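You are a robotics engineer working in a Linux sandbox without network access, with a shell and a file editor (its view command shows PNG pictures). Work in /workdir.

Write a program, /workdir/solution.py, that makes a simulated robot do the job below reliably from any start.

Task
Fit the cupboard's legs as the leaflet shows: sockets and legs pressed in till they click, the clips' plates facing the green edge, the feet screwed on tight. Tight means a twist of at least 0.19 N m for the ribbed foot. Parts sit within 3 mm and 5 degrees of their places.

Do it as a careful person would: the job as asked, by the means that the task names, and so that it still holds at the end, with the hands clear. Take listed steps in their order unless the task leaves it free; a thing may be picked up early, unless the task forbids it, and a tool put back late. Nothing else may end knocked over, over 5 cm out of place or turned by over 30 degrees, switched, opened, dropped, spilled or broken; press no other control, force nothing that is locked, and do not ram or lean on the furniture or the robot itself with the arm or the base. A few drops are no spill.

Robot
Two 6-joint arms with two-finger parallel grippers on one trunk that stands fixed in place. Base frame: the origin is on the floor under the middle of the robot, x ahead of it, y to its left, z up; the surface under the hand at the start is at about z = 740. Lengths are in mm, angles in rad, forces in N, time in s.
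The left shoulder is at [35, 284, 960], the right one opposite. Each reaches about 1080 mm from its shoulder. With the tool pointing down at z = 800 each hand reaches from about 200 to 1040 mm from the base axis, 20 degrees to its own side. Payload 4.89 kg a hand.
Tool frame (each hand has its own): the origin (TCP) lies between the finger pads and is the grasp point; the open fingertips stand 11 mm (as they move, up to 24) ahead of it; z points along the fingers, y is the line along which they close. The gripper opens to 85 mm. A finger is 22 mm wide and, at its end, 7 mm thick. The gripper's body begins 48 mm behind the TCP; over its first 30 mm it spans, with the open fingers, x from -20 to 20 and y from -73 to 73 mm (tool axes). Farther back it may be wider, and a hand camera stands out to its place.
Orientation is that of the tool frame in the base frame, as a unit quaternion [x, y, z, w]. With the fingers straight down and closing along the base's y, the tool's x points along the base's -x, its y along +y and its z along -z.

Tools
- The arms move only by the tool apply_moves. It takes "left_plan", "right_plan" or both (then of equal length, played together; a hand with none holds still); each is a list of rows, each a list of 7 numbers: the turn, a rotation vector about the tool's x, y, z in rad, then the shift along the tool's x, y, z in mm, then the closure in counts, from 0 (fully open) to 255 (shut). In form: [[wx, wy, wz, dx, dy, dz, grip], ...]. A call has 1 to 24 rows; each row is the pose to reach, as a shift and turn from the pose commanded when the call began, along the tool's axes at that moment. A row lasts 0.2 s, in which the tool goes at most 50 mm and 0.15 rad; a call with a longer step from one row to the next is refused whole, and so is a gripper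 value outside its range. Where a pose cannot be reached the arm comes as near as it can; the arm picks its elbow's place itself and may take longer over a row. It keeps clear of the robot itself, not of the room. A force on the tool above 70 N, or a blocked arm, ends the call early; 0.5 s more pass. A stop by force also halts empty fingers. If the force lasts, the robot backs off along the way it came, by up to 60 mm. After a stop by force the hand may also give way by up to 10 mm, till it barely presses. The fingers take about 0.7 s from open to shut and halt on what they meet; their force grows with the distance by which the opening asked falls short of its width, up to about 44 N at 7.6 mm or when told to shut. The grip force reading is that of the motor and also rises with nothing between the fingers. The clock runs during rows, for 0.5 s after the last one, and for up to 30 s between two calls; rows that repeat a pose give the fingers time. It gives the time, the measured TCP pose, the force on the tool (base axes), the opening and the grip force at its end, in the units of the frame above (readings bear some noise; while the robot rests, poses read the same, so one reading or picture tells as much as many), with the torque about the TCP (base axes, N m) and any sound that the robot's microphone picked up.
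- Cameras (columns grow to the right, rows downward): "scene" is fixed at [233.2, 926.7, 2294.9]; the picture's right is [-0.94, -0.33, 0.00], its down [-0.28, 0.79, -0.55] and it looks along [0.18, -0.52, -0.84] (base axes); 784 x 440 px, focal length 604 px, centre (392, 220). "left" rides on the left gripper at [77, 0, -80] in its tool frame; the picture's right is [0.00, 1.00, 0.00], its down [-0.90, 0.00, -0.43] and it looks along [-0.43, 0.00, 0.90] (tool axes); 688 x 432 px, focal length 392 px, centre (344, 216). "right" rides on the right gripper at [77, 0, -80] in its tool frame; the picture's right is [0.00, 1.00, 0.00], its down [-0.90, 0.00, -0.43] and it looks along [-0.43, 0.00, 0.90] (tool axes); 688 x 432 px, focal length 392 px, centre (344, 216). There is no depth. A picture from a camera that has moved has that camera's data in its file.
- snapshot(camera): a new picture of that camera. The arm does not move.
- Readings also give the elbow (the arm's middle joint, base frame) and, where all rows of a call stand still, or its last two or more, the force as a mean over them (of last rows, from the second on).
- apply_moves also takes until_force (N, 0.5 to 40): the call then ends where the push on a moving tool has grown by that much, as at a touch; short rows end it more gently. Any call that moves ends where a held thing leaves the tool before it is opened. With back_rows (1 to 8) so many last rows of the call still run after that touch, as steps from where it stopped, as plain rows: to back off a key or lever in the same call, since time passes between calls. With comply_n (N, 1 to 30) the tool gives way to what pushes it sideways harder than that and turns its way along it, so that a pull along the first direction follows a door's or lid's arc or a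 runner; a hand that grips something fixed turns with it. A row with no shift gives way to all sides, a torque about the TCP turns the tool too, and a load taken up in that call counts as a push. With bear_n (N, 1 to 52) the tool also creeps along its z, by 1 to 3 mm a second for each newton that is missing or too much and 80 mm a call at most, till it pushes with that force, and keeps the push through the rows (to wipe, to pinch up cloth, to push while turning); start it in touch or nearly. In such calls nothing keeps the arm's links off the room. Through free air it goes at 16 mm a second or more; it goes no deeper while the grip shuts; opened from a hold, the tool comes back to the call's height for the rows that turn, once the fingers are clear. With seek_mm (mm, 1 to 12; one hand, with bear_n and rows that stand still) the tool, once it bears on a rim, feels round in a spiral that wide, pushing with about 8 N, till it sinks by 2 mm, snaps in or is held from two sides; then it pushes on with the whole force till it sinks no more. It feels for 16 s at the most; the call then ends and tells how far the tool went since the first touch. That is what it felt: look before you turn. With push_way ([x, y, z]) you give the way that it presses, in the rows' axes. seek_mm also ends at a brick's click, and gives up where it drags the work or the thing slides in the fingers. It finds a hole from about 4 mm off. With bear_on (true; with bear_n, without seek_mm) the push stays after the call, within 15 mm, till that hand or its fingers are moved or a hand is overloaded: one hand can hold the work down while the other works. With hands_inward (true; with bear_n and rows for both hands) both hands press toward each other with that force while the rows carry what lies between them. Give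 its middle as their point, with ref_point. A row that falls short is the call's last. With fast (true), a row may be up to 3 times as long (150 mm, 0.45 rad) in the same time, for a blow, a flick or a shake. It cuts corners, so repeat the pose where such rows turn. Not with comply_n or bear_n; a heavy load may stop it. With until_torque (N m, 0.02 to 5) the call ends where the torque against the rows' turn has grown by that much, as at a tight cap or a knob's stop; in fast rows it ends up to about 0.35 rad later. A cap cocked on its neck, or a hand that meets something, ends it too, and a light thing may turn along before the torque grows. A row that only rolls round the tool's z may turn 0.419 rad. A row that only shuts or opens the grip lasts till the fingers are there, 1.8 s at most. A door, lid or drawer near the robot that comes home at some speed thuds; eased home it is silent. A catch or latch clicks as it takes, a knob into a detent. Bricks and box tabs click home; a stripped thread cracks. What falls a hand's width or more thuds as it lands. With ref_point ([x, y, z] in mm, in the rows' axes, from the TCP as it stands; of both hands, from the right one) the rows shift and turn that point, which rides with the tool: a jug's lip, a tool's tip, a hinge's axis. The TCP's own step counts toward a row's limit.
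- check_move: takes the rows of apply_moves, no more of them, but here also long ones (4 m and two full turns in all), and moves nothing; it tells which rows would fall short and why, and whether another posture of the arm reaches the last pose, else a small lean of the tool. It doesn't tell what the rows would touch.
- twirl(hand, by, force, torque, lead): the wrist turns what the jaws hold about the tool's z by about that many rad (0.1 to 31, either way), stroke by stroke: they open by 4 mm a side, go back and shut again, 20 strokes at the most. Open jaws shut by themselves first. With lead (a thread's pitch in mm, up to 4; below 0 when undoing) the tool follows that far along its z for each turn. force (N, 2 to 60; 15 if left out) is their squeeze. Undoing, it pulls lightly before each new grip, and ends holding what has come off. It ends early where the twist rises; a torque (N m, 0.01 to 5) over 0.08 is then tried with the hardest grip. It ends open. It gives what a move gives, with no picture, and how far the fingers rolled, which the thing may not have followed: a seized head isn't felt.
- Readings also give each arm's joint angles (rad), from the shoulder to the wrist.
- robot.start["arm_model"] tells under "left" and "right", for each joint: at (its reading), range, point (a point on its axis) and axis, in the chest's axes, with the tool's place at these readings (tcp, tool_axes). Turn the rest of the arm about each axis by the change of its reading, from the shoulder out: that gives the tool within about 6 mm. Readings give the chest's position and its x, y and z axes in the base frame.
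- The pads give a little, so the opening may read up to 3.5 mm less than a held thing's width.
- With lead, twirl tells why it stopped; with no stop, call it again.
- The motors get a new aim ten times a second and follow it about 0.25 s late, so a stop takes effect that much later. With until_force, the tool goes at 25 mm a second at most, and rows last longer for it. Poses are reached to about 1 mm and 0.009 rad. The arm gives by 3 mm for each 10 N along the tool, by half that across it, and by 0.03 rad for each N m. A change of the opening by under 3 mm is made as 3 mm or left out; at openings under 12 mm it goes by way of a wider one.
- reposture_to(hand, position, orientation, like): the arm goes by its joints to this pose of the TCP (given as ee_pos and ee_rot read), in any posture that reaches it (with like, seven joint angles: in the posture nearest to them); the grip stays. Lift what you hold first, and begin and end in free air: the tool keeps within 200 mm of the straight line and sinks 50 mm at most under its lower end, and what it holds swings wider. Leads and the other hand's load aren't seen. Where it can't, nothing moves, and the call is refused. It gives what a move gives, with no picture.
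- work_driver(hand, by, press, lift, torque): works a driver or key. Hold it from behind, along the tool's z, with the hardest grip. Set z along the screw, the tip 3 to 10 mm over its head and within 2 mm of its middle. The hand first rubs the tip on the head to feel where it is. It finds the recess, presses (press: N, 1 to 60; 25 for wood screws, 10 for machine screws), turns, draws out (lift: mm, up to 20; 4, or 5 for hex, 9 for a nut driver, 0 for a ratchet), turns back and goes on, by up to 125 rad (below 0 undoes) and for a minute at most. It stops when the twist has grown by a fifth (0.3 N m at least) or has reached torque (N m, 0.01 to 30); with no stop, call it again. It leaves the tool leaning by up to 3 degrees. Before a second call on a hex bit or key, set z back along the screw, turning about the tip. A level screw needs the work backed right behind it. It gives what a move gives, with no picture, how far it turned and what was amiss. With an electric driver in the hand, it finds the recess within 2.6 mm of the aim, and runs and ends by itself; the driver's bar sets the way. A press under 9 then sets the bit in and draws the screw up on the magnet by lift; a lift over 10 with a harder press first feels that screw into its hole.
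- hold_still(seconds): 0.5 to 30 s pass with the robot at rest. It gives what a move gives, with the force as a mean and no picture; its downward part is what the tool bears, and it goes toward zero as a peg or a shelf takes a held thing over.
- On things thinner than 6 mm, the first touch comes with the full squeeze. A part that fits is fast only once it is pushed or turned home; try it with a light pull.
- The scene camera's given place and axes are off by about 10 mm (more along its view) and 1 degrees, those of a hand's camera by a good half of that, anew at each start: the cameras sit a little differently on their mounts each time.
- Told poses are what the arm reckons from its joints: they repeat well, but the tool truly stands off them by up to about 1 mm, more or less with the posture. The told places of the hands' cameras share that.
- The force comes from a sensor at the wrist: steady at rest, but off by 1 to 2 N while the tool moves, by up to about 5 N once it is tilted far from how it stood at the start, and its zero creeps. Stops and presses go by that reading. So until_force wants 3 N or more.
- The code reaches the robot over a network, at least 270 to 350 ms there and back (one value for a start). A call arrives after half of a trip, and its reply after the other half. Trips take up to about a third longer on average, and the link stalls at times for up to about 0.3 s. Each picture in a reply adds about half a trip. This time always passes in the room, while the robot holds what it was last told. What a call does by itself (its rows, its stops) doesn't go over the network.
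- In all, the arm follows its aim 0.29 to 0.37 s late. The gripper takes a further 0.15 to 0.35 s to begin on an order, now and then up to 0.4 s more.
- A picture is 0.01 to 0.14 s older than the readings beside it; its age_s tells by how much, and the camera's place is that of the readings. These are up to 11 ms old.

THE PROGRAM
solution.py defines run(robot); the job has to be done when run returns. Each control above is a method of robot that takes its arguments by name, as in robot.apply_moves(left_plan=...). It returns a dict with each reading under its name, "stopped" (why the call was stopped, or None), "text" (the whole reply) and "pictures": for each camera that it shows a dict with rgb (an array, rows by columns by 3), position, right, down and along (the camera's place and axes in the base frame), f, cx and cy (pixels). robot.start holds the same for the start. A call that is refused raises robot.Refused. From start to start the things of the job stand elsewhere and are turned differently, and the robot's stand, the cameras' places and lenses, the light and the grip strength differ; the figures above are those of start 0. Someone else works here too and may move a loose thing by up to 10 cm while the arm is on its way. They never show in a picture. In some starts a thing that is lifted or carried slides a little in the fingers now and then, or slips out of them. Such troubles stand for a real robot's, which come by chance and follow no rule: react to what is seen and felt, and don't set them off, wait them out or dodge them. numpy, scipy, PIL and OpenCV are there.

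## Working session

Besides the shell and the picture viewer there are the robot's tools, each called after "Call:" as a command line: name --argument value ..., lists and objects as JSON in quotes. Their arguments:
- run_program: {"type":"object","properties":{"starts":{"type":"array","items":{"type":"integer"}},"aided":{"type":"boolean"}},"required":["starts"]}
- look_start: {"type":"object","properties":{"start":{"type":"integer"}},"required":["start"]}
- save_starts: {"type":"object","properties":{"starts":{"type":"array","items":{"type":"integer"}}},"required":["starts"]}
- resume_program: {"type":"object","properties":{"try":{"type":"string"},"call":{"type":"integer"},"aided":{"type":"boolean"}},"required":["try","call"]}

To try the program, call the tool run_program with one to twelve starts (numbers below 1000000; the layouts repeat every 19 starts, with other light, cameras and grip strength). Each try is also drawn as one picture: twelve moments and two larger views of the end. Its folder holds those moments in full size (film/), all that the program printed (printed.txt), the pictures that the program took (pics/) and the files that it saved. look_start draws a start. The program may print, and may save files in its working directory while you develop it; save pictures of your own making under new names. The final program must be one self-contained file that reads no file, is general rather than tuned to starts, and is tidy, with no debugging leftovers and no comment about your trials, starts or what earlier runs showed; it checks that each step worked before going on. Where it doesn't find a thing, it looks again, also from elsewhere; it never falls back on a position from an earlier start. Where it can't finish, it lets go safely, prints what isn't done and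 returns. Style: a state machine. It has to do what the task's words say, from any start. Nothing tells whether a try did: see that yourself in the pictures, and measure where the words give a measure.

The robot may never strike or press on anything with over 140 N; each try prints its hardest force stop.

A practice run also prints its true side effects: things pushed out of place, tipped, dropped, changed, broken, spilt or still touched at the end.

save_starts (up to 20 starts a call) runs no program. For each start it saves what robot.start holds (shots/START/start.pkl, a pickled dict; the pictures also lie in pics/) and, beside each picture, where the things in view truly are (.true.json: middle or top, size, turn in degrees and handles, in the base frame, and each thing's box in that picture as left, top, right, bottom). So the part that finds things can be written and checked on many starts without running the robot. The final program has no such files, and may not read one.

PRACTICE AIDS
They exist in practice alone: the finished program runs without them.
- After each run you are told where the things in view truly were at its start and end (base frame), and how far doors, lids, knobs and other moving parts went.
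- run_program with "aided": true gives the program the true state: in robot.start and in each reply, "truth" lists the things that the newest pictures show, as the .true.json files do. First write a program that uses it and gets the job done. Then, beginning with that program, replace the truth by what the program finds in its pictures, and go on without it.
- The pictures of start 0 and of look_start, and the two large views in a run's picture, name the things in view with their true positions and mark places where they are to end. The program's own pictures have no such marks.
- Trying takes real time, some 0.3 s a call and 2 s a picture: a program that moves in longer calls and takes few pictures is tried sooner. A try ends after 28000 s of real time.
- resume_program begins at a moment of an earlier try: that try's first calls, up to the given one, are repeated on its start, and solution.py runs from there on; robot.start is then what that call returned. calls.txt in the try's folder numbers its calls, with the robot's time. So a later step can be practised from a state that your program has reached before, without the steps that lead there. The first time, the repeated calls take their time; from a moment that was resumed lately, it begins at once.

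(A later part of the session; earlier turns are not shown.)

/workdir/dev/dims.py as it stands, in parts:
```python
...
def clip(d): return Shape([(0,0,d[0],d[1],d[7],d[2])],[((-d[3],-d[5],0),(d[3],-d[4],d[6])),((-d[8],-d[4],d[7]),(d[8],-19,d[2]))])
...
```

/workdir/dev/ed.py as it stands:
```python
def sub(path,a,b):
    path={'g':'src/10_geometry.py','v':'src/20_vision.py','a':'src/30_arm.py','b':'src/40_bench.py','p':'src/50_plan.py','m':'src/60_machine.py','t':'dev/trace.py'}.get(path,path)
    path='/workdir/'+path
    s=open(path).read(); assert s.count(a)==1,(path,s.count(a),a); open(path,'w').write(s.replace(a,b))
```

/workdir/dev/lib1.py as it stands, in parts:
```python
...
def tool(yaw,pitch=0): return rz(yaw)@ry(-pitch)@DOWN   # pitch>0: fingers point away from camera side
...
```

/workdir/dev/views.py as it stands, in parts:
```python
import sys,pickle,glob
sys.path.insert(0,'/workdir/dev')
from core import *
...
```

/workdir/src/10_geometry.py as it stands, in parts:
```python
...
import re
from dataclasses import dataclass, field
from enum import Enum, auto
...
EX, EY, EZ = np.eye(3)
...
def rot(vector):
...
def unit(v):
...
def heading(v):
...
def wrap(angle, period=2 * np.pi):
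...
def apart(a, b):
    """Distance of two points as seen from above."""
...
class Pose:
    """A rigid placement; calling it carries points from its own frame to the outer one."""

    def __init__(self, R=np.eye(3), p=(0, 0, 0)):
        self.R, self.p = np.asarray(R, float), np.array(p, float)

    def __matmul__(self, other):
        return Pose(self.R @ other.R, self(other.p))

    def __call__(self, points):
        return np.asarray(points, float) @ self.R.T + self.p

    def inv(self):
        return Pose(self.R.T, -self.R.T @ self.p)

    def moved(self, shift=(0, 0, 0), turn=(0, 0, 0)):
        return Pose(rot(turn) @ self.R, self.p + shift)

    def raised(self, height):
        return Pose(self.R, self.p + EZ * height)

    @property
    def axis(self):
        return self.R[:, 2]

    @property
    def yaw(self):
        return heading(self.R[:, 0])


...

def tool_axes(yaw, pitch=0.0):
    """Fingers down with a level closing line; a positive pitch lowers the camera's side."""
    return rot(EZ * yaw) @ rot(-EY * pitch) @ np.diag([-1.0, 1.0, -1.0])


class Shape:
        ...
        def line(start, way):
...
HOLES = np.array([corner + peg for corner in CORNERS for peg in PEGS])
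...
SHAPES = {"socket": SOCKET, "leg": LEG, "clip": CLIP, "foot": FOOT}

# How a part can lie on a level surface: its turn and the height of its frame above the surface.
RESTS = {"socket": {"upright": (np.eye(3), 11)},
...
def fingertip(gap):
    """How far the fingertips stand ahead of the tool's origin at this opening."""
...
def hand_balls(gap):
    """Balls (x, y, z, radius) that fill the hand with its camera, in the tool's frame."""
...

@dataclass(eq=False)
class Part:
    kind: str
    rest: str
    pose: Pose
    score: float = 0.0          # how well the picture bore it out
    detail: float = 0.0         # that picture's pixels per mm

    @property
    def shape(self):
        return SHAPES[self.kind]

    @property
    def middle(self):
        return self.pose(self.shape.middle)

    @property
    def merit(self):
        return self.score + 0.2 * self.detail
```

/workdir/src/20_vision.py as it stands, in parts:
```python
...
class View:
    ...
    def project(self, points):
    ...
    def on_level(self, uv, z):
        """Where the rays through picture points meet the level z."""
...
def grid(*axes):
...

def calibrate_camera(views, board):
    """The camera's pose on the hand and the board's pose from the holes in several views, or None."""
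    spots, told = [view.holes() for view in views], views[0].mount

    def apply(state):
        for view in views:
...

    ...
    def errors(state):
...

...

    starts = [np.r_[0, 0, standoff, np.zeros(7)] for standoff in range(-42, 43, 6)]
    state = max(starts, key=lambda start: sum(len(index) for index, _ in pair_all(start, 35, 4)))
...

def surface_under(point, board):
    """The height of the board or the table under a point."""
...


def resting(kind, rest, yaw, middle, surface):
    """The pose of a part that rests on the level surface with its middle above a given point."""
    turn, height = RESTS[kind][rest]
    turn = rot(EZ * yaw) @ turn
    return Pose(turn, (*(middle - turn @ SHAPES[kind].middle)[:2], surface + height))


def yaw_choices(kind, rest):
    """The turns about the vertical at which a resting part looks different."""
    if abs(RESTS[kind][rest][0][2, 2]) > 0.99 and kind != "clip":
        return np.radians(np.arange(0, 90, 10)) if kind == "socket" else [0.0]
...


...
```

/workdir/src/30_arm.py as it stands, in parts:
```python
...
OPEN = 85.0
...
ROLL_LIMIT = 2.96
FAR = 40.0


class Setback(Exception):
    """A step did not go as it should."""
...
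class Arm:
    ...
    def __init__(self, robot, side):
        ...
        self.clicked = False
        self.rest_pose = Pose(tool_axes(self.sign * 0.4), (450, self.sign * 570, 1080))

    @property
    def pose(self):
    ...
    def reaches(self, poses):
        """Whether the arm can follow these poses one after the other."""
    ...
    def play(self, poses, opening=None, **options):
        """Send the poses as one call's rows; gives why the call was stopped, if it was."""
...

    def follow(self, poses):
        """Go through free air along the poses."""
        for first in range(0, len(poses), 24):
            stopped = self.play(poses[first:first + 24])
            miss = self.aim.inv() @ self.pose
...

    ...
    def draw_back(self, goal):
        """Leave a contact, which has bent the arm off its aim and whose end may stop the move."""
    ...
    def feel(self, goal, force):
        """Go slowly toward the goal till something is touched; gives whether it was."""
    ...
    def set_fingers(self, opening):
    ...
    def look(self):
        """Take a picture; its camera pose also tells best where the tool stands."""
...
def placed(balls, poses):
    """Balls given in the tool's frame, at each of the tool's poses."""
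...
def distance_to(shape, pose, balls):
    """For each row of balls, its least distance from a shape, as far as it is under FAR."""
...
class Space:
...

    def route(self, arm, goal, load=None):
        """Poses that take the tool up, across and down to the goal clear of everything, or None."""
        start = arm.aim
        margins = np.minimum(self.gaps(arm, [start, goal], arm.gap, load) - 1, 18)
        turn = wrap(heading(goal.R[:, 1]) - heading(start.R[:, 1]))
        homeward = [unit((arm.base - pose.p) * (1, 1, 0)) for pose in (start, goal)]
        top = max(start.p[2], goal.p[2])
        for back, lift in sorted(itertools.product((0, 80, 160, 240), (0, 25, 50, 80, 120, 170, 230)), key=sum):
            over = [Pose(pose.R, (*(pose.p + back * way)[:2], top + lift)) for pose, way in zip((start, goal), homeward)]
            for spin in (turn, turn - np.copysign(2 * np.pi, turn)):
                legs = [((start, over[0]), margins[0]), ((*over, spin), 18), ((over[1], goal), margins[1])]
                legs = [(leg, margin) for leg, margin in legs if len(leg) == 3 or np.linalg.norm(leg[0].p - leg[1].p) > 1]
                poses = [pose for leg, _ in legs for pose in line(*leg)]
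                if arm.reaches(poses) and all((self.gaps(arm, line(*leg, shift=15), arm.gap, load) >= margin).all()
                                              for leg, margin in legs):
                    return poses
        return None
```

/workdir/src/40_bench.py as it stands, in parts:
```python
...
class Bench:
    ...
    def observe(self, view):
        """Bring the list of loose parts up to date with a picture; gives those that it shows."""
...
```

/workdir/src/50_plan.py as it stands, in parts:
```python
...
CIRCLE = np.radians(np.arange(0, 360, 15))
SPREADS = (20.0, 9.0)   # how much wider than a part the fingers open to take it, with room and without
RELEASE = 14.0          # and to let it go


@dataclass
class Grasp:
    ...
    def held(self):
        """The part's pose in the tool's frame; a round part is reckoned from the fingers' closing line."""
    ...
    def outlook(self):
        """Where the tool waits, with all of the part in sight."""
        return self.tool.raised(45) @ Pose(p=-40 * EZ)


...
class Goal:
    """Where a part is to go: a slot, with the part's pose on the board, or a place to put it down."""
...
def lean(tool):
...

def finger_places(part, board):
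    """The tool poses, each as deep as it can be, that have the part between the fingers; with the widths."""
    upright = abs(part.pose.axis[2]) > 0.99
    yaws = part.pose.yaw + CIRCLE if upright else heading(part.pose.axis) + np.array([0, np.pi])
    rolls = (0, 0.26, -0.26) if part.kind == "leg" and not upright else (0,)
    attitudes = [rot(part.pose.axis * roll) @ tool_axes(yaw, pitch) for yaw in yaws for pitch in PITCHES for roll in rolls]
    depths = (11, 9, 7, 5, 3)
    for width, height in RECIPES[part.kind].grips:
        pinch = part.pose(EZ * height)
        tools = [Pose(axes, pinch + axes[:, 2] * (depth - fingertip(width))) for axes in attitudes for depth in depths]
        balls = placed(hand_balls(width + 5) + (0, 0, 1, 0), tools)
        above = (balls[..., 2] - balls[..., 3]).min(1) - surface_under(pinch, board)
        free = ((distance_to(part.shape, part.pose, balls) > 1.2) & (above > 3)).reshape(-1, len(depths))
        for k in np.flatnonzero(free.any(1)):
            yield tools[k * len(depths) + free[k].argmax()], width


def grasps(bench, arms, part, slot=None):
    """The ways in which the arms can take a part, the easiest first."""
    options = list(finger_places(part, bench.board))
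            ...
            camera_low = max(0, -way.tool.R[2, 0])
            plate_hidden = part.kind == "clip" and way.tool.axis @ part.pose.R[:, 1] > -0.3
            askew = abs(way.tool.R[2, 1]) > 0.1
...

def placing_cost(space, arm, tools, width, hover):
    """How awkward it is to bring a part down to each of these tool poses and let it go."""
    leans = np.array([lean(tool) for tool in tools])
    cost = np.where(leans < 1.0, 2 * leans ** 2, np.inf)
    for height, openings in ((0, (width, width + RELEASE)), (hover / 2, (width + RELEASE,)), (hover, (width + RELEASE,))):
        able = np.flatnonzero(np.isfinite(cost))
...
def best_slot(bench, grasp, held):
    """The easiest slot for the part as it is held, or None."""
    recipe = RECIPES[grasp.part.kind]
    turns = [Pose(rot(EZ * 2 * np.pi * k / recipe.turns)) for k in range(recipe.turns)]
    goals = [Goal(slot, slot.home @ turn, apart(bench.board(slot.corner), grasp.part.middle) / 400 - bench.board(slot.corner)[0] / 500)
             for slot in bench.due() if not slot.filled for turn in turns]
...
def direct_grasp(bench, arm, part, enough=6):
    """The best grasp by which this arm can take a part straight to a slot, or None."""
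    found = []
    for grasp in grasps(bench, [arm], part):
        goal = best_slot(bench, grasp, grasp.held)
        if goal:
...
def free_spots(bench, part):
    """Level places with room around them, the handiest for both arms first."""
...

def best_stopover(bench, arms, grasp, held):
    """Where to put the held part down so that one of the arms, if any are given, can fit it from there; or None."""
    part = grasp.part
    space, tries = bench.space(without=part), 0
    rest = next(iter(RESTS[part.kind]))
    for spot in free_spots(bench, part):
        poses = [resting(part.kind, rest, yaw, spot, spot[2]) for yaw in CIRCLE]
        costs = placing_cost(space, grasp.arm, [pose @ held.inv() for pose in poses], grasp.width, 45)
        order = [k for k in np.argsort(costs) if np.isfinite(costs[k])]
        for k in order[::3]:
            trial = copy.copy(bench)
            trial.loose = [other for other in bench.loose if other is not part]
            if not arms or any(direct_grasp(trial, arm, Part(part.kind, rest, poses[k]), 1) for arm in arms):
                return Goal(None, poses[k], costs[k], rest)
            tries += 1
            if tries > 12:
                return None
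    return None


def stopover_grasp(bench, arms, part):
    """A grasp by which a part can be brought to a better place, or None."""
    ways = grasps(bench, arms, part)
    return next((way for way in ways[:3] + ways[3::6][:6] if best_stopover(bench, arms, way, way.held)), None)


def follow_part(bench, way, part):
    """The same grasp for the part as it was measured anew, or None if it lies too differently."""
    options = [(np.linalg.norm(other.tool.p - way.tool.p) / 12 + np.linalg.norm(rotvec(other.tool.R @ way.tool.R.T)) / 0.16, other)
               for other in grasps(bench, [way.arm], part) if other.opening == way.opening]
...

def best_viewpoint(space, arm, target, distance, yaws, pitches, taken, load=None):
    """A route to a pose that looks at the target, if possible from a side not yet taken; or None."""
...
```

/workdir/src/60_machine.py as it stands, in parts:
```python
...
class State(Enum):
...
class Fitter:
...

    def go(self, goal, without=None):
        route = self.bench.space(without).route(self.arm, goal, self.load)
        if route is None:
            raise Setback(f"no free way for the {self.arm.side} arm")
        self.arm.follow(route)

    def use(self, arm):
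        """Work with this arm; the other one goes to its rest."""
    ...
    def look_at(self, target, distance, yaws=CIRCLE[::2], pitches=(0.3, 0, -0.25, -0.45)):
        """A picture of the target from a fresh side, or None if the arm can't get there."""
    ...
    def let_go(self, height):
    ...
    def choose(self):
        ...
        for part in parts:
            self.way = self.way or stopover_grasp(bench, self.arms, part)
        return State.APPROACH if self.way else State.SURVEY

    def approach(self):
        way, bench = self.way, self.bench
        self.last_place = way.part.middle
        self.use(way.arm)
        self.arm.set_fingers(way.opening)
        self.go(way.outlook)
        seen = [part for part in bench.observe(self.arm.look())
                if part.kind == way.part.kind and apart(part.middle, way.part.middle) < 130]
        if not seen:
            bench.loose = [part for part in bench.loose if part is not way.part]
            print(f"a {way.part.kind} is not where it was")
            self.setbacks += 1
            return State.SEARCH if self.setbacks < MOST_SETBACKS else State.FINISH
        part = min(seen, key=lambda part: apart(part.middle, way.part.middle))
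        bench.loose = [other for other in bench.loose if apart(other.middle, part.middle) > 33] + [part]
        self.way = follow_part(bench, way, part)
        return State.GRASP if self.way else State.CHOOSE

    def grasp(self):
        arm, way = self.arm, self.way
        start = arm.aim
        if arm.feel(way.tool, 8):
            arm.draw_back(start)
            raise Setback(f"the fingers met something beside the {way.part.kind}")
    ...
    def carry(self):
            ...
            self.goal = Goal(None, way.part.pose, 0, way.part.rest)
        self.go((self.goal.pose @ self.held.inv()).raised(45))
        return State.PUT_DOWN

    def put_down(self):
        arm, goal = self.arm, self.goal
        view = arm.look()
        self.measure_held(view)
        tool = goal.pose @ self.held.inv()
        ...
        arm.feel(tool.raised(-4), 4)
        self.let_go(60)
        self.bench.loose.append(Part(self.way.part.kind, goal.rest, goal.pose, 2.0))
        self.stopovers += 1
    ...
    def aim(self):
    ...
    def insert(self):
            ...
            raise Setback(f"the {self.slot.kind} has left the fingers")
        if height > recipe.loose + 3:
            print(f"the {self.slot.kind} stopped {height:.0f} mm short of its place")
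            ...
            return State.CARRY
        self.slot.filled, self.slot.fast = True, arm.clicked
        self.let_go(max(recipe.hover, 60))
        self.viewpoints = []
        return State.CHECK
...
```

```bash
cd /workdir && python3 - <<'EOF'
import sys; sys.path.insert(0,'/workdir/dev')
from ed import sub
# ---------------- geometry
sub('g','from dataclasses import dataclass, field','from dataclasses import dataclass')
s=open('src/10_geometry.py').read()
a=s.index('# How a part can lie on a level surface'); b=s.index('MOUNT = ')
s=s[:a]+'''# The other poses in which a part looks the same.
TWINS = {"socket": spins(4), "leg": spins(2), "foot": spins(2), "clip": [Pose(), Pose(rot(EY * np.pi), 20.4 * EZ)]}


@dataclass
class Rest:
    """A way in which a part can lie on a level surface."""
    turn: np.ndarray
    height: float       # of the part's frame above the surface
    then: str           # the rest that it is put down in next; that leads to its usual one


def tipped(degrees):
    return rot(EY * np.radians(degrees))


RESTS = {"socket": {"upright": Rest(tipped(0), 11, "upright"),
                    "tipped": Rest(tipped(105.5), 27.9, "upright"),
                    "overturned": Rest(tipped(180), 27.7, "tipped")},
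         "leg": {"lying": Rest(tipped(90), 17, "lying"),
                 "upright": Rest(tipped(0), 0, "lying")},
         "clip": {"upright": Rest(tipped(0), 0, "upright"),
                  "tipped": Rest(tipped(90) @ rot(-EZ * 0.091), 20.9, "upright"),
                  "on its plate": Rest(rot(EX * np.pi / 2), 33.9, "upright")},
         "foot": {"upright": Rest(tipped(0), 0, "upright"),
                  "tipped": Rest(tipped(77.6), 19.5, "upright"),
                  "overturned": Rest(tipped(180), 46.2, "tipped")}}

'''+s[b:]
open('src/10_geometry.py','w').write(s)
sub('g','''def tool_axes(''','''def spins(count):
    """Evenly spaced turns about z."""
    return [Pose(rot(EZ * 2 * np.pi * k / count)) for k in range(count)]


def tool_axes(''')
sub('g','''    @property
    def merit(self):''','''    @property
    def fallen(self):
        return RESTS[self.kind][self.rest].then != self.rest

    @property
    def merit(self):''')
# ---------------- vision
sub('v','''    turn, height = RESTS[kind][rest]
    turn = rot(EZ * yaw) @ turn
    return Pose(turn, (*(middle - turn @ SHAPES[kind].middle)[:2], surface + height))''','''    turn = rot(EZ * yaw) @ RESTS[kind][rest].turn
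    return Pose(turn, (*(middle - turn @ SHAPES[kind].middle)[:2], surface + RESTS[kind][rest].height))''')
sub('v','abs(RESTS[kind][rest][0][2, 2])','abs(RESTS[kind][rest].turn[2, 2])')
s=open('src/20_vision.py').read()
a=s.index('def calibrate_camera'); b=s.index('def surface_under')
s=s[:a]+'''def pair_holes(view, spots, holes, slack, gate):
    """Which holes show as which spots. The pattern may be shifted, turned and scaled as far as slack (0 to 1) allows."""
    if not len(spots):
        return np.zeros(0, int), spots
    middle = holes.mean(0)
    seen, pattern = ((points - middle) @ (1, 1j, 0) for points in (view.on_level(spots, holes[0, 2]), holes))
    best, most = None, -1
    for turn, scale in grid(*[np.linspace(-0.1, 0.1, 11) * slack if slack else [0]] * 2):
        errors = seen - pattern[:, None] * np.exp(scale + 1j * turn)
        gaps = np.abs(errors - np.r_[0, errors[np.abs(errors) < 40 * slack]][:, None, None])
        merits = (gate - gaps.min(2)).clip(0).sum(1)
        if merits.max() > most:
            best, most = gaps[merits.argmax()], merits.max()
    index = np.flatnonzero(best.min(1) < gate)
    return index, spots[best.argmin(1)[index]]


def calibrate_camera(views, board):
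    """The camera's pose on the hand and the board's pose from the holes in several views, or None."""
    spots, told = [view.holes() for view in views], views[0].mount

    def apply(state):
        for view in views:
            view.mount = told @ Pose(rot(state[3:6]), state[:3])
        return board.moved(state[6:9], EZ * state[9])

    def errors(state):
        holes = apply(state)(HOLES)
        return np.concatenate([(view.project(holes[index]) - seen).ravel() for view, (index, seen) in zip(views, pairs)])

    state = np.zeros(10)
    likely = np.array([30, 30, 30, 0.05, 0.05, 0.05, 100, 100, 1, 1])
    for slack, gate in ((1, 8), (0.3, 5), (0, 2), (0, 1.2)):
        holes = apply(state)(HOLES)
        pairs = [pair_holes(view, seen, holes, slack, gate) for view, seen in zip(views, spots)]
        if sum(len(index) >= 7 for index, _ in pairs) < 4:
            return None
        state = least_squares(lambda s: np.r_[errors(s), s / likely], state, loss="soft_l1", f_scale=0.5, x_scale=likely).x
    if np.sqrt(np.mean(errors(state) ** 2)) > 0.7:
        return None
    return views[0].mount, apply(state)


'''+s[b:]
open('src/20_vision.py','w').write(s)
# ---------------- arm
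s=open('src/30_arm.py').read()
a=s.index('    def route(self')
s=s[:a]+'''    def route(self, arm, goal, load=None):
        """Poses that take the tool up, across and down to the goal clear of everything, or None."""
        ends = (arm.aim, goal)
        margins = np.minimum(self.gaps(arm, ends, arm.gap, load) - 1, CLEARANCE)
        turn = wrap(heading(goal.R[:, 1]) - heading(arm.aim.R[:, 1]))

        def clear(margin, *move):
            return (self.gaps(arm, line(*move, shift=15), arm.gap, load) >= margin).all()

        def tops(end, margin, height):
            """Poses at that height above one end, also drawn in toward the shoulder, that have a free way to it."""
            homeward = unit((arm.base - end.p) * (1, 1, 0))
            poses = [Pose(end.R, (*(end.p + back * homeward)[:2], height)) for back in range(0, 321, 80)]
            return [pose for pose in poses if arm.reaches(line(end, pose)) and clear(margin, end, pose)]

        for lift in (0, 25, 50, 80, 120, 170, 230):
            height = max(end.p[2] for end in ends) + lift
            for first, second in itertools.product(*(tops(end, margin, height) for end, margin in zip(ends, margins))):
                for spin in (turn, turn - np.copysign(2 * np.pi, turn)):
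                    across = line(first, second, spin)
                    if arm.reaches([first] + across) and clear(CLEARANCE, first, second, spin):
                        up, down = (line(a, b) if np.linalg.norm(a.p - b.p) > 1 else [] for a, b in ((arm.aim, first), (second, goal)))
                        return up + across[:-1] + (down and [second]) + (down or [goal])
        return None
'''
open('src/30_arm.py','w').write(s)
sub('a','''                        up, down = (line(a, b) if np.linalg.norm(a.p - b.p) > 1 else [] for a, b in ((arm.aim, first), (second, goal)))
                        return up + across[:-1] + (down and [second]) + (down or [goal])
''','''                        return line(arm.aim, first) + across + line(second, goal)
''')
sub('a','FAR = 40.0\n','CLEARANCE = 18.0    # kept from everything on the way\nFAR = 40.0          # distances over this don\'t matter\n')
sub('a','''    def follow(self, poses):
        """Go through free air along the poses."""
        for first in range(0, len(poses), 24):
            stopped = self.play(poses[first:first + 24])''','''    def follow(self, poses, opening=None):
        """Go through free air along the poses."""
        for first in range(0, len(poses), 24):
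            stopped = self.play(poses[first:first + 24], opening)''')
# ---------------- bench
s=open('src/40_bench.py').read()
a=s.index('@dataclass\nclass Recipe'); b=s.index('@dataclass(eq=False)\nclass Slot')
s=s[:a]+'''@dataclass
class Grip:
    """A stretch of a part that the fingers can hold."""
    width: float
    pinch: tuple        # the point between the fingertips
    turns: int = 24     # at how many turns about the part's axis, counted from its y


@dataclass
class Recipe:
    """How one kind of part is held and fitted. Heights are along its axis."""
    corners: tuple      # the corners that take one
    grips: tuple        # the usual grip, then those for a fallen part
    seat: float         # its height above the board when it is home
    entry: float        # how far above home it first meets its counterpart
    loose: float        # how far above home it stands when it is merely set in
    hover: float        # how far above home it is held for aiming
    turns: int          # at how many turns about its axis it may be set in
    push: float         # the force with which it is set in

    @property
    def caught(self):
        """From how far above home on it has missed its counterpart."""
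        return self.loose + min(9, (self.entry - self.loose) / 2)


# In the leaflet's order.
RECIPES = {"socket": Recipe((0, 1, 2, 3), (Grip(42.8, (0, 0, 17)), Grip(55.6, (0, 0, 2.4), 4)),
                            seat=0, entry=11, loose=5, hover=50, turns=4, push=28),
           "leg": Recipe((0, 1, 2, 3), (Grip(34, (0, 0, 58)),),
                         seat=5, entry=23, loose=4, hover=45, turns=24, push=14),
           "clip": Recipe((2, 3), (Grip(42, (0, 0, 14)), Grip(54.8, (0, -6.5, 10.2), 2)),
                          seat=28, entry=87.5, loose=0, hover=112, turns=1, push=9),
           "foot": Recipe((0, 1, 2, 3), (Grip(55.5, (0, 0, 40)), Grip(40.2, (0, 0, 14))),
                          seat=85.7, entry=30, loose=9, hover=70, turns=12, push=6)}


'''+s[b:]
open('src/40_bench.py','w').write(s)
# ---------------- plan
s=open('src/50_plan.py').read()
a=s.index('def finger_places'); b=s.index('def grasps')
s=s[:a]+'''def finger_places(part, board):
    """The tool poses, each as deep as it can be, that have the part between the fingers; with the widths."""
    depths = (11, 9, 7, 5, 3)
    for grip in RECIPES[part.kind].grips[:None if part.fallen else 1]:
        pinch = part.pose(grip.pinch)
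        closing = [y for spin in spins(grip.turns) if abs((y := part.pose.R @ spin.R[:, 1])[2]) < MOST_ASKEW]
        upright = [np.stack([x, y, np.cross(x, y)], 1) for y in closing for x in [unit(np.cross(EZ, y))]]
        tools = [Pose(axes @ rot(EY * pitch), pinch) @ Pose(p=EZ * (depth - fingertip(grip.width)))
                 for axes in upright for pitch in PITCHES for depth in depths]
        if not tools:
            continue
        balls = placed(hand_balls(grip.width + 5) + (0, 0, 1, 0), tools)
        above = (balls[..., 2] - balls[..., 3]).min(1) - surface_under(pinch, board)
        free = ((distance_to(part.shape, part.pose, balls) > 1.2) & (above > 3)).reshape(-1, len(depths))
        for k in np.flatnonzero(free.any(1)):
            yield tools[k * len(depths) + free[k].argmax()], grip.width


'''+s[b:]
a=s.index('def best_stopover'); b=s.index('def best_viewpoint')
s=s[:a]+'''def best_stopover(bench, arms, grasp, held):
    """Where to put the held part down so that one of the arms, if any are given, can fit it from there; or None."""
    part = grasp.part
    space, tries = bench.space(without=part), 0
    rest = RESTS[part.kind][part.rest].then
    for spot in free_spots(bench, part)[:40]:
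        poses = [resting(part.kind, rest, yaw, spot, spot[2]) @ twin for yaw in CIRCLE for twin in TWINS[part.kind]]
        costs = placing_cost(space, grasp.arm, [pose @ held.inv() for pose in poses], grasp.width, STOPOVER_HOVER)
        order = [k for k in np.argsort(costs) if np.isfinite(costs[k])]
        for k in order[::3]:
            trial = copy.copy(bench)
            trial.loose = [other for other in bench.loose if other is not part]
            if not arms or part.fallen or any(direct_grasp(trial, arm, Part(part.kind, rest, poses[k]), 1) for arm in arms):
                return Goal(None, poses[k], costs[k], rest)
            tries += 1
            if tries > 12:
                return None
    return None


def stopover_grasp(bench, takers, arms, part):
    """A grasp by which one of the takers can bring a part to a better place or rest, or None."""
    rest = RESTS[part.kind][part.rest].then
    landings = [resting(part.kind, rest, 0, part.middle, 0) @ twin for twin in TWINS[part.kind]]
    ways = [way for way in grasps(bench, takers, part) if any(manageable(pose @ way.held.inv()) for pose in landings)]
    return next((way for way in ways[:3] + ways[3::6][:6] if best_stopover(bench, arms, way, way.held)), None)


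'''+s[b:]
open('src/50_plan.py','w').write(s)
sub('p','''RELEASE = 14.0          # and to let it go
''','''RELEASE = 14.0          # and to let it go
MOST_ASKEW = 0.3        # slope of the fingers' closing line
STOPOVER_HOVER = 45.0
''')
sub('p','''        """Where the tool waits, with all of the part in sight."""''','''        """Where the tool starts to feel its way down to the part."""''')
sub('p','''def finger_places(''','''def manageable(tool):
    """Whether a part can be set down with the tool at this attitude."""
    return lean(tool) < 1.0 and abs(tool.R[2, 1]) < MOST_ASKEW


def finger_places(''')
sub('p','''    leans = np.array([lean(tool) for tool in tools])
    cost = np.where(leans < 1.0, 2 * leans ** 2, np.inf)
''','''    cost = np.array([2 * lean(tool) ** 2 if manageable(tool) else np.inf for tool in tools])
''')
sub('p','''    recipe = RECIPES[grasp.part.kind]
    turns = [Pose(rot(EZ * 2 * np.pi * k / recipe.turns)) for k in range(recipe.turns)]
''','''    if grasp.part.fallen:
        return None
    recipe, turns = RECIPES[grasp.part.kind], spins(RECIPES[grasp.part.kind].turns)
''')
sub('p','''    for grasp in grasps(bench, [arm], part):
        goal''','''    for grasp in [] if part.fallen else grasps(bench, [arm], part):
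        goal''')
sub('p','plate_hidden = part.kind == "clip" and way','plate_hidden = part.kind == "clip" and not part.fallen and way')
s=open('src/50_plan.py').read().replace('outlook','threshold'); open('src/50_plan.py','w').write(s.replace('threshold','standoff'))
# ---------------- machine
sub('m','''    def go(self, goal, without=None):
        route = self.bench.space(without).route(self.arm, goal, self.load)
        if route is None:
            raise Setback(f"no free way for the {self.arm.side} arm")
        self.arm.follow(route)
''','''    def go(self, goal, opening=None):
        """Take a free way to the goal, if need be by way of an upright pose in the open."""
        arm, space = self.arm, self.bench.space()
        route = space.route(arm, goal, self.load)
        if route is None and (detour := space.route(arm, arm.hub, self.load)):
            arm.follow(detour)
            route = space.route(arm, goal, self.load)
        if route is None:
            raise Setback(f"no free way for the {arm.side} arm")
        arm.follow(route, opening)
''')
sub('a','''(450, self.sign * 570, 1080))
''','''(450, self.sign * 570, 1080))
        self.hub = Pose(tool_axes(-self.sign * 0.3), (560, self.sign * 150, 1020))
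''')
sub('m','''stopover_grasp(bench, self.arms, part)
''','''stopover_grasp(bench, self.arms, self.arms, part)
''')
s=open('src/60_machine.py').read()
a=s.index('    def approach(self)'); b=s.index('        if arm.feel(way.tool, 8):\n            arm.draw_back')
s=s[:a]+'''    def approach(self):
        bench, arm, wanted = self.bench, self.way.arm, self.way.part
        self.last_place = wanted.middle
        self.use(arm)
        view = self.look_at(wanted.middle, 240, pitches=(0, -0.25, -0.45))
        seen = [part for part in (bench.observe(view) if view else [])
                if part.kind == wanted.kind and apart(part.middle, wanted.middle) < 130]
        if not seen:
            bench.loose = [part for part in bench.loose if part is not wanted]
            raise Setback(f"a {wanted.kind} is not where it was")
        part = min(seen, key=lambda part: apart(part.middle, wanted.middle))
        bench.loose = [other for other in bench.loose if apart(other.middle, part.middle) > 33] + [part]
        self.way = direct_grasp(bench, arm, part) or stopover_grasp(bench, [arm], self.arms, part)
        if self.way is None:
            raise Setback(f"the {arm.side} arm can't take the {part.kind} as it lies")
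        return State.GRASP

    def grasp(self):
        arm, way = self.arm, self.way
        self.go(way.standoff, way.opening)
'''+s[b:]
a=s.index('    def put_down(self)'); b=s.index('        self.let_go(60)\n        self.bench.loose.append')
s=s[:a]+'''    def put_down(self):
        goal = self.goal
        self.arm.feel((goal.pose @ self.held.inv()).raised(-8), 4)
'''+s[b:]
open('src/60_machine.py','w').write(s)
sub('m','arm.draw_back(start)','arm.draw_back(way.standoff)')
sub('m','''            arm.set_fingers(way.opening)
            raise Setback(f"the fingers closed to {arm.gap:.0f} mm on the {way.part.kind}")''','''            arm.set_fingers(way.opening)
            arm.draw_back(way.standoff)
            raise Setback(f"the fingers did not close on the {way.part.kind}")''')
sub('m','@ self.held.inv()).raised(45))','@ self.held.inv()).raised(STOPOVER_HOVER))')
sub('m','if height > recipe.loose + 3:','if height > recipe.caught:')
sub('m','''        self.slot.filled, self.slot.fast = True, arm.clicked
        self.let_go(max(recipe.hover, 60))
''','''        self.slot.filled, self.slot.fast = True, arm.clicked and self.slot.kind != "foot"
        self.let_go(max(recipe.hover, 60))
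''')
sub('m','''        arm.follow(route)
        view = self.arm.look()'''.replace('arm.follow','self.arm.follow'),'''        self.arm.follow(route, OPEN)
        view = self.arm.look()''') if False else None
EOF
grep -n "def look_at" -A12 src/60_machine.py
```

```text
86:    def look_at(self, target, distance, yaws=CIRCLE[::2], pitches=(0.3, 0, -0.25, -0.45)):
87-        """A picture of the target from a fresh side, or None if the arm can't get there."""
88-        route = best_viewpoint(self.bench.space(), self.arm, np.asarray(target, float), distance,
89-                               yaws, pitches, self.viewpoints, self.load)
90-        if route is None:
91-            return None
92-        self.arm.follow(route)
93-        view = self.arm.look()
94-        self.viewpoints.append(view.camera.p)
95-        return view
96-
97-    def overview(self):
98-        """Pictures of this arm's half of the table."""
```

```bash
cd /workdir && wc -l src/*.py dev/*.py && cat src/10_geometry.py
```

```text
   282 src/10_geometry.py
   439 src/20_vision.py
   233 src/30_arm.py
   138 src/40_bench.py
   186 src/50_plan.py
   438 src/60_machine.py
    61 dev/ba.py
  1655 dev/core.py
    25 dev/data.py
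    43 dev/dims.py
    51 dev/dims2.py
     4 dev/ed.py
    37 dev/exp1.py
    35 dev/exp2.py
    33 dev/exp3.py
    38 dev/exp4.py
    67 dev/exp5.py
    17 dev/exp6.py
    51 dev/exp7.py
    14 dev/exp8.py
    37 dev/h.py
     6 dev/k0.py
     5 dev/k19.py
    21 dev/legs.py
    32 dev/lib0.py
    49 dev/lib1.py
    17 dev/masks.py
    20 dev/mont.py
    14 dev/mountcheck.py
    18 dev/orange.py
     6 dev/stopcal.py
     8 dev/t2.py
    28 dev/testfind.py
    37 dev/testplan.py
    63 dev/trace.py
    23 dev/views.py
    96 dev/vis0.py
  4327 total
"""Fit a cupboard's legs in the leaflet's order: sockets, legs, plinth clips, feet.

The hand cameras are calibrated on the holes in the cupboard's base. Parts are found by colour
and measured by fitting their edges. A state machine then fetches, fits and checks them one by
one. Lengths are in mm, angles in rad, forces in N.
"""
import copy
import itertools
import re
from dataclasses import dataclass
from enum import Enum, auto

import cv2
import numpy as np
from scipy.optimize import least_squares
from scipy.spatial.transform import Rotation

EX, EY, EZ = np.eye(3)
SIGNS = list(itertools.product((-1, 1), repeat=2))


# ------------------------------------------------------------------------------------ geometry

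def rot(vector):
    return Rotation.from_rotvec(vector).as_matrix()


def rotvec(matrix):
    return Rotation.from_matrix(matrix).as_rotvec()


def unit(v):
    return v / np.maximum(np.linalg.norm(v, axis=-1, keepdims=True), 1e-9)


def heading(v):
    return np.arctan2(v[1], v[0])


def wrap(angle, period=2 * np.pi):
    return (angle + period / 2) % period - period / 2


def apart(a, b):
    """Distance of two points as seen from above."""
    return float(np.hypot(a[0] - b[0], a[1] - b[1]))


class Pose:
    """A rigid placement; calling it carries points from its own frame to the outer one."""

    def __init__(self, R=np.eye(3), p=(0, 0, 0)):
        self.R, self.p = np.asarray(R, float), np.array(p, float)

    def __matmul__(self, other):
        return Pose(self.R @ other.R, self(other.p))

    def __call__(self, points):
        return np.asarray(points, float) @ self.R.T + self.p

    def inv(self):
        return Pose(self.R.T, -self.R.T @ self.p)

    def moved(self, shift=(0, 0, 0), turn=(0, 0, 0)):
        return Pose(rot(turn) @ self.R, self.p + shift)

    def raised(self, height):
        return Pose(self.R, self.p + EZ * height)

    @property
    def axis(self):
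        return self.R[:, 2]

    @property
    def yaw(self):
        return heading(self.R[:, 0])


def flat(x, y, z, yaw=0.0):
    return Pose(rot(EZ * yaw), (x, y, z))


def spins(count):
    """Evenly spaced turns about z."""
    return [Pose(rot(EZ * 2 * np.pi * k / count)) for k in range(count)]


def tool_axes(yaw, pitch=0.0):
    """Fingers down with a level closing line; a positive pitch lowers the camera's side."""
    return rot(EZ * yaw) @ rot(-EY * pitch) @ np.diag([-1.0, 1.0, -1.0])


class Shape:
    """A union of tubes along z (x, y, radius, bore, z0, z1) and boxes (low, high corner).

    Rings (x, y, radius, z) are circles that show on its surface.
    """

    def __init__(self, tubes=(), boxes=(), rings=()):
        self.tubes, self.rings = list(tubes), list(rings)
        self.boxes = [np.sort(np.array(box, float), axis=0) for box in boxes]
        around = np.linspace(0, 2 * np.pi, 20, endpoint=False)
        self.hulls = [np.array([(x + r * np.cos(a), y + r * np.sin(a), z) for a in around for z in (z0, z1)])
                      for x, y, r, _, z0, z1 in self.tubes]
        self.hulls += [np.array(list(itertools.product(*box.T))) for box in self.boxes]
        self.points = np.vstack(self.hulls)
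        self.middle = (self.points.min(0) + self.points.max(0)) / 2
        self.size = np.linalg.norm(self.points - self.middle, axis=1).max()

    def plus(self, other, at):
        x, y, z = at
        return Shape(self.tubes + [(a + x, b + y, r, bore, z0 + z, z1 + z) for a, b, r, bore, z0, z1 in other.tubes],
                     self.boxes + [box + at for box in other.boxes],
                     self.rings + [(a + x, b + y, r, c + z) for a, b, r, c in other.rings])

    def distance(self, points):
        """Signed distance of points from the outside of the shape."""
        beyond = [np.stack([np.hypot(points[..., 0] - x, points[..., 1] - y) - r,
                            np.maximum(z0 - points[..., 2], points[..., 2] - z1)], -1)
                  for x, y, r, _, z0, z1 in self.tubes]
        beyond += [np.maximum(low - points, points - high) for low, high in self.boxes]
        return np.min([np.linalg.norm(np.maximum(d, 0), axis=-1) + np.minimum(d.max(-1), 0) for d in beyond], axis=0)

    def hides(self, points, eye, grown=-0.25):
        """Which points the shape, grown by so much, hides from the eye."""
        ray = eye - points
        ray[np.abs(ray) < 1e-9] = 1e-9
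        hidden = np.zeros(len(points), bool)

        def within(x, y, r):
            off = points[:, :2] - (x, y)
            a, b = (ray[:, :2] ** 2).sum(1), (off * ray[:, :2]).sum(1)
            root = np.sqrt(np.maximum(b * b - a * ((off * off).sum(1) - r * r), 0))
            return (-b - root) / a, (-b + root) / a

        for x, y, r, bore, z0, z1 in self.tubes:
            enter, leave = within(x, y, r + grown)
            ends = (np.array([[z0 - grown], [z1 + grown]]) - points[:, 2]) / ray[:, 2]
            enter, leave = np.maximum(enter, ends.min(0)).clip(0), np.minimum(leave, ends.max(0)).clip(None, 1)
            hit = enter < leave
            if bore:
                first, last = within(x, y, bore - grown)
                hit &= (enter < first) | (leave > last)
            hidden |= hit
        for low, high in self.boxes:
            a, b = (low - grown - points) / ray, (high + grown - points) / ray
            hidden |= np.minimum(a, b).max(1).clip(0) < np.maximum(a, b).min(1).clip(None, 1)
        return hidden

    def edges(self, eye, spacing=2.5):
        """Points on the edges and outlines as seen from the eye, with their tangents."""
        points, tangents = [], []

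        def circle(x, y, r, z):
            a = np.linspace(0, 2 * np.pi, max(20, int(2 * np.pi * r / spacing)), endpoint=False)
            points.append(np.c_[x + r * np.cos(a), y + r * np.sin(a), np.full(len(a), z)])
            tangents.append(np.c_[-np.sin(a), np.cos(a), 0 * a])

        def line(start, way):
            n = int(np.linalg.norm(way) / spacing)
            points.append(start + np.arange(1, n)[:, None] / max(n, 1) * way)
            tangents.append(np.tile(unit(way), (max(n - 1, 0), 1)))

        for x, y, r, bore, z0, z1 in self.tubes:
            for radius, z in itertools.product((r, bore) if bore else (r,), (z0, z1)):
                circle(x, y, radius, z)
            spread = np.arccos(min(1, r / max(apart(eye, (x, y)), 1e-6)))
            for a in heading(eye[:2] - (x, y)) + np.array([-spread, spread]):
                line(np.array([x + r * np.cos(a), y + r * np.sin(a), z0]), EZ * (z1 - z0))
        for ring in self.rings:
            circle(*ring)
        for box, k, i, j in itertools.product(self.boxes, range(3), (0, 1), (0, 1)):
            start = box[np.roll((0, i, j), k), range(3)]
            line(start, np.eye(3)[k] * (box[1, k] - box[0, k]))
        return np.vstack(points), np.vstack(tangents)


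# -------------------------------------------------------------------------- the things at hand

TABLE_Z = 740.0
BOARD_THICKNESS = 18.0

# The board's frame lies on its upper face amid the holes, with the green edge toward -y.
CORNERS = [np.array([130.0 * sx, 80.0 * sy, 0]) for sy in (1, -1) for sx in (-1, 1)]
PEGS = [np.array([19.0 * sx, 19.0 * sy, 0]) for sx, sy in SIGNS]
HOLES = np.array([corner + peg for corner in CORNERS for peg in PEGS])
BOARD = Shape(boxes=[((-182, -140, -18), (182, 130, 0)), ((-182, -151.6, -18), (182, -140, 0))],
              rings=[(x, y, 4.55, 0) for x, y, _ in HOLES])

# The leaflet's frame lies in the middle of its lower edge, with y up its leaning face.
LEAFLET = Shape(boxes=[((-210, 0, -3), (210, 325, 0))])
LEAFLET_LEAN = rot(EX * 0.955)

# Each part's frame is as it is fitted: z up its axis from the face that it sits on.
SOCKET = Shape(tubes=[(0, 0, 21.3, 17.4, 4.2, 27.7)] + [(x, y, 3.9, 0, -10.5, 0.6) for x, y, _ in PEGS],
               boxes=[((-27.8, -27.8, 0.6), (27.8, 27.8, 4.2))])
LEG = Shape(tubes=[(0, 0, 16.9, 0, 0, 80.2), (0, 0, 15.2, 0, 80.2, 107.5), (0, 0, 13, 0, 107.5, 110)])
CLIP = Shape(tubes=[(0, 0, 20.9, 17.5, 0.4, 20)],
             boxes=[((-23.7, -33.9, 0.4), (23.7, -30, 20)), ((-8, -30, 0.4), (8, -19, 20))])
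FOOT = Shape(tubes=[(0, 0, 20.1, 0, 0.6, 36.1), (0, 0, 27.9, 0, 36.1, 45)], rings=[(0, 0, 15.9, 46.2), (0, 0, 22, 46.2)])
SHAPES = {"socket": SOCKET, "leg": LEG, "clip": CLIP, "foot": FOOT}

# The other poses in which a part looks the same.
TWINS = {"socket": spins(4), "leg": spins(2), "foot": spins(2), "clip": [Pose(), Pose(rot(EY * np.pi), 20.4 * EZ)]}


@dataclass
class Rest:
    """A way in which a part can lie on a level surface."""
    turn: np.ndarray
    height: float       # of the part's frame above the surface
    then: str           # the rest that it is put down in next; that leads to its usual one


def tipped(degrees):
    return rot(EY * np.radians(degrees))


RESTS = {"socket": {"upright": Rest(tipped(0), 11, "upright"),
                    "tipped": Rest(tipped(105.5), 27.9, "upright"),
                    "overturned": Rest(tipped(180), 27.7, "tipped")},
         "leg": {"lying": Rest(tipped(90), 17, "lying"),
                 "upright": Rest(tipped(0), 0, "lying")},
         "clip": {"upright": Rest(tipped(0), 0, "upright"),
                  "tipped": Rest(tipped(90) @ rot(-EZ * 0.091), 20.9, "upright"),
                  "on its plate": Rest(rot(EX * np.pi / 2), 33.9, "upright")},
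         "foot": {"upright": Rest(tipped(0), 0, "upright"),
                  "tipped": Rest(tipped(77.6), 19.5, "upright"),
                  "overturned": Rest(tipped(180), 46.2, "tipped")}}

MOUNT = Pose(np.array([[0, -0.9026, -0.4304], [1, 0, 0], [0, -0.4304, 0.9026]]) / np.hypot(0.9026, 0.4304) ** (0, 1, 1),
             (76.7, 0, -80.1))


def fingertip(gap):
    """How far the fingertips stand ahead of the tool's origin at this opening."""
    return np.sqrt(57.15 ** 2 - (gap / 2 - 5.1) ** 2) - 32.2


def finger_shape(gap):
    """The fingers and their links in the tool's frame, as far as the hand's camera sees them."""
    y, tip = gap / 2, fingertip(gap)
    return Shape(boxes=[((-x, side * y0, z0), (x, side * y1, z1)) for side in (-1, 1) for x, y0, y1, z0, z1 in (
        (11, y, y + 7, tip - 39, tip), (8, y + 7, y + 14, tip - 39, tip - 12),
        (18, y, y + 12, tip - 56, tip - 42), (14, y + 6, y + 22, tip - 60, tip - 41))])


def hand_balls(gap):
    """Balls (x, y, z, radius) that fill the hand with its camera, in the tool's frame."""
    y, tip = gap / 2, fingertip(gap)
    finger = [(x, y + 3.5, tip - 4, 4) for x in (-7, 7)] + [(x, y + 6, tip - z, 7) for x in (-5, 5) for z in (15, 27)]
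    finger += [(x, y + 12, tip - 44, 13) for x in (-6, 6)] + [(0, y / 2 + 34, -48, 19), (0, 54, -75, 20), (0, 14, -71, 22)]
    finger += [(x, 8, -52, 7) for x in (-17, 17)]
    balls = [(x, side * y, z, r) for x, y, z, r in finger for side in (-1, 1)]
    balls += [(0, 0, z, r) for z, r in ((-120, 41), (-150, 42), (-185, 42), (-220, 45), (-255, 48))]
    return np.array(balls + [(81, 0, -96, 22), (55, 0, -113, 12), (-41, 0, -99, 24)], float)


@dataclass(eq=False)
class Part:
    kind: str
    rest: str
    pose: Pose
    score: float = 0.0          # how well the picture bore it out
    detail: float = 0.0         # that picture's pixels per mm

    @property
    def shape(self):
        return SHAPES[self.kind]

    @property
    def middle(self):
        return self.pose(self.shape.middle)

    @property
    def fallen(self):
        return RESTS[self.kind][self.rest].then != self.rest

    @property
    def merit(self):
        return self.score + 0.2 * self.detail
```

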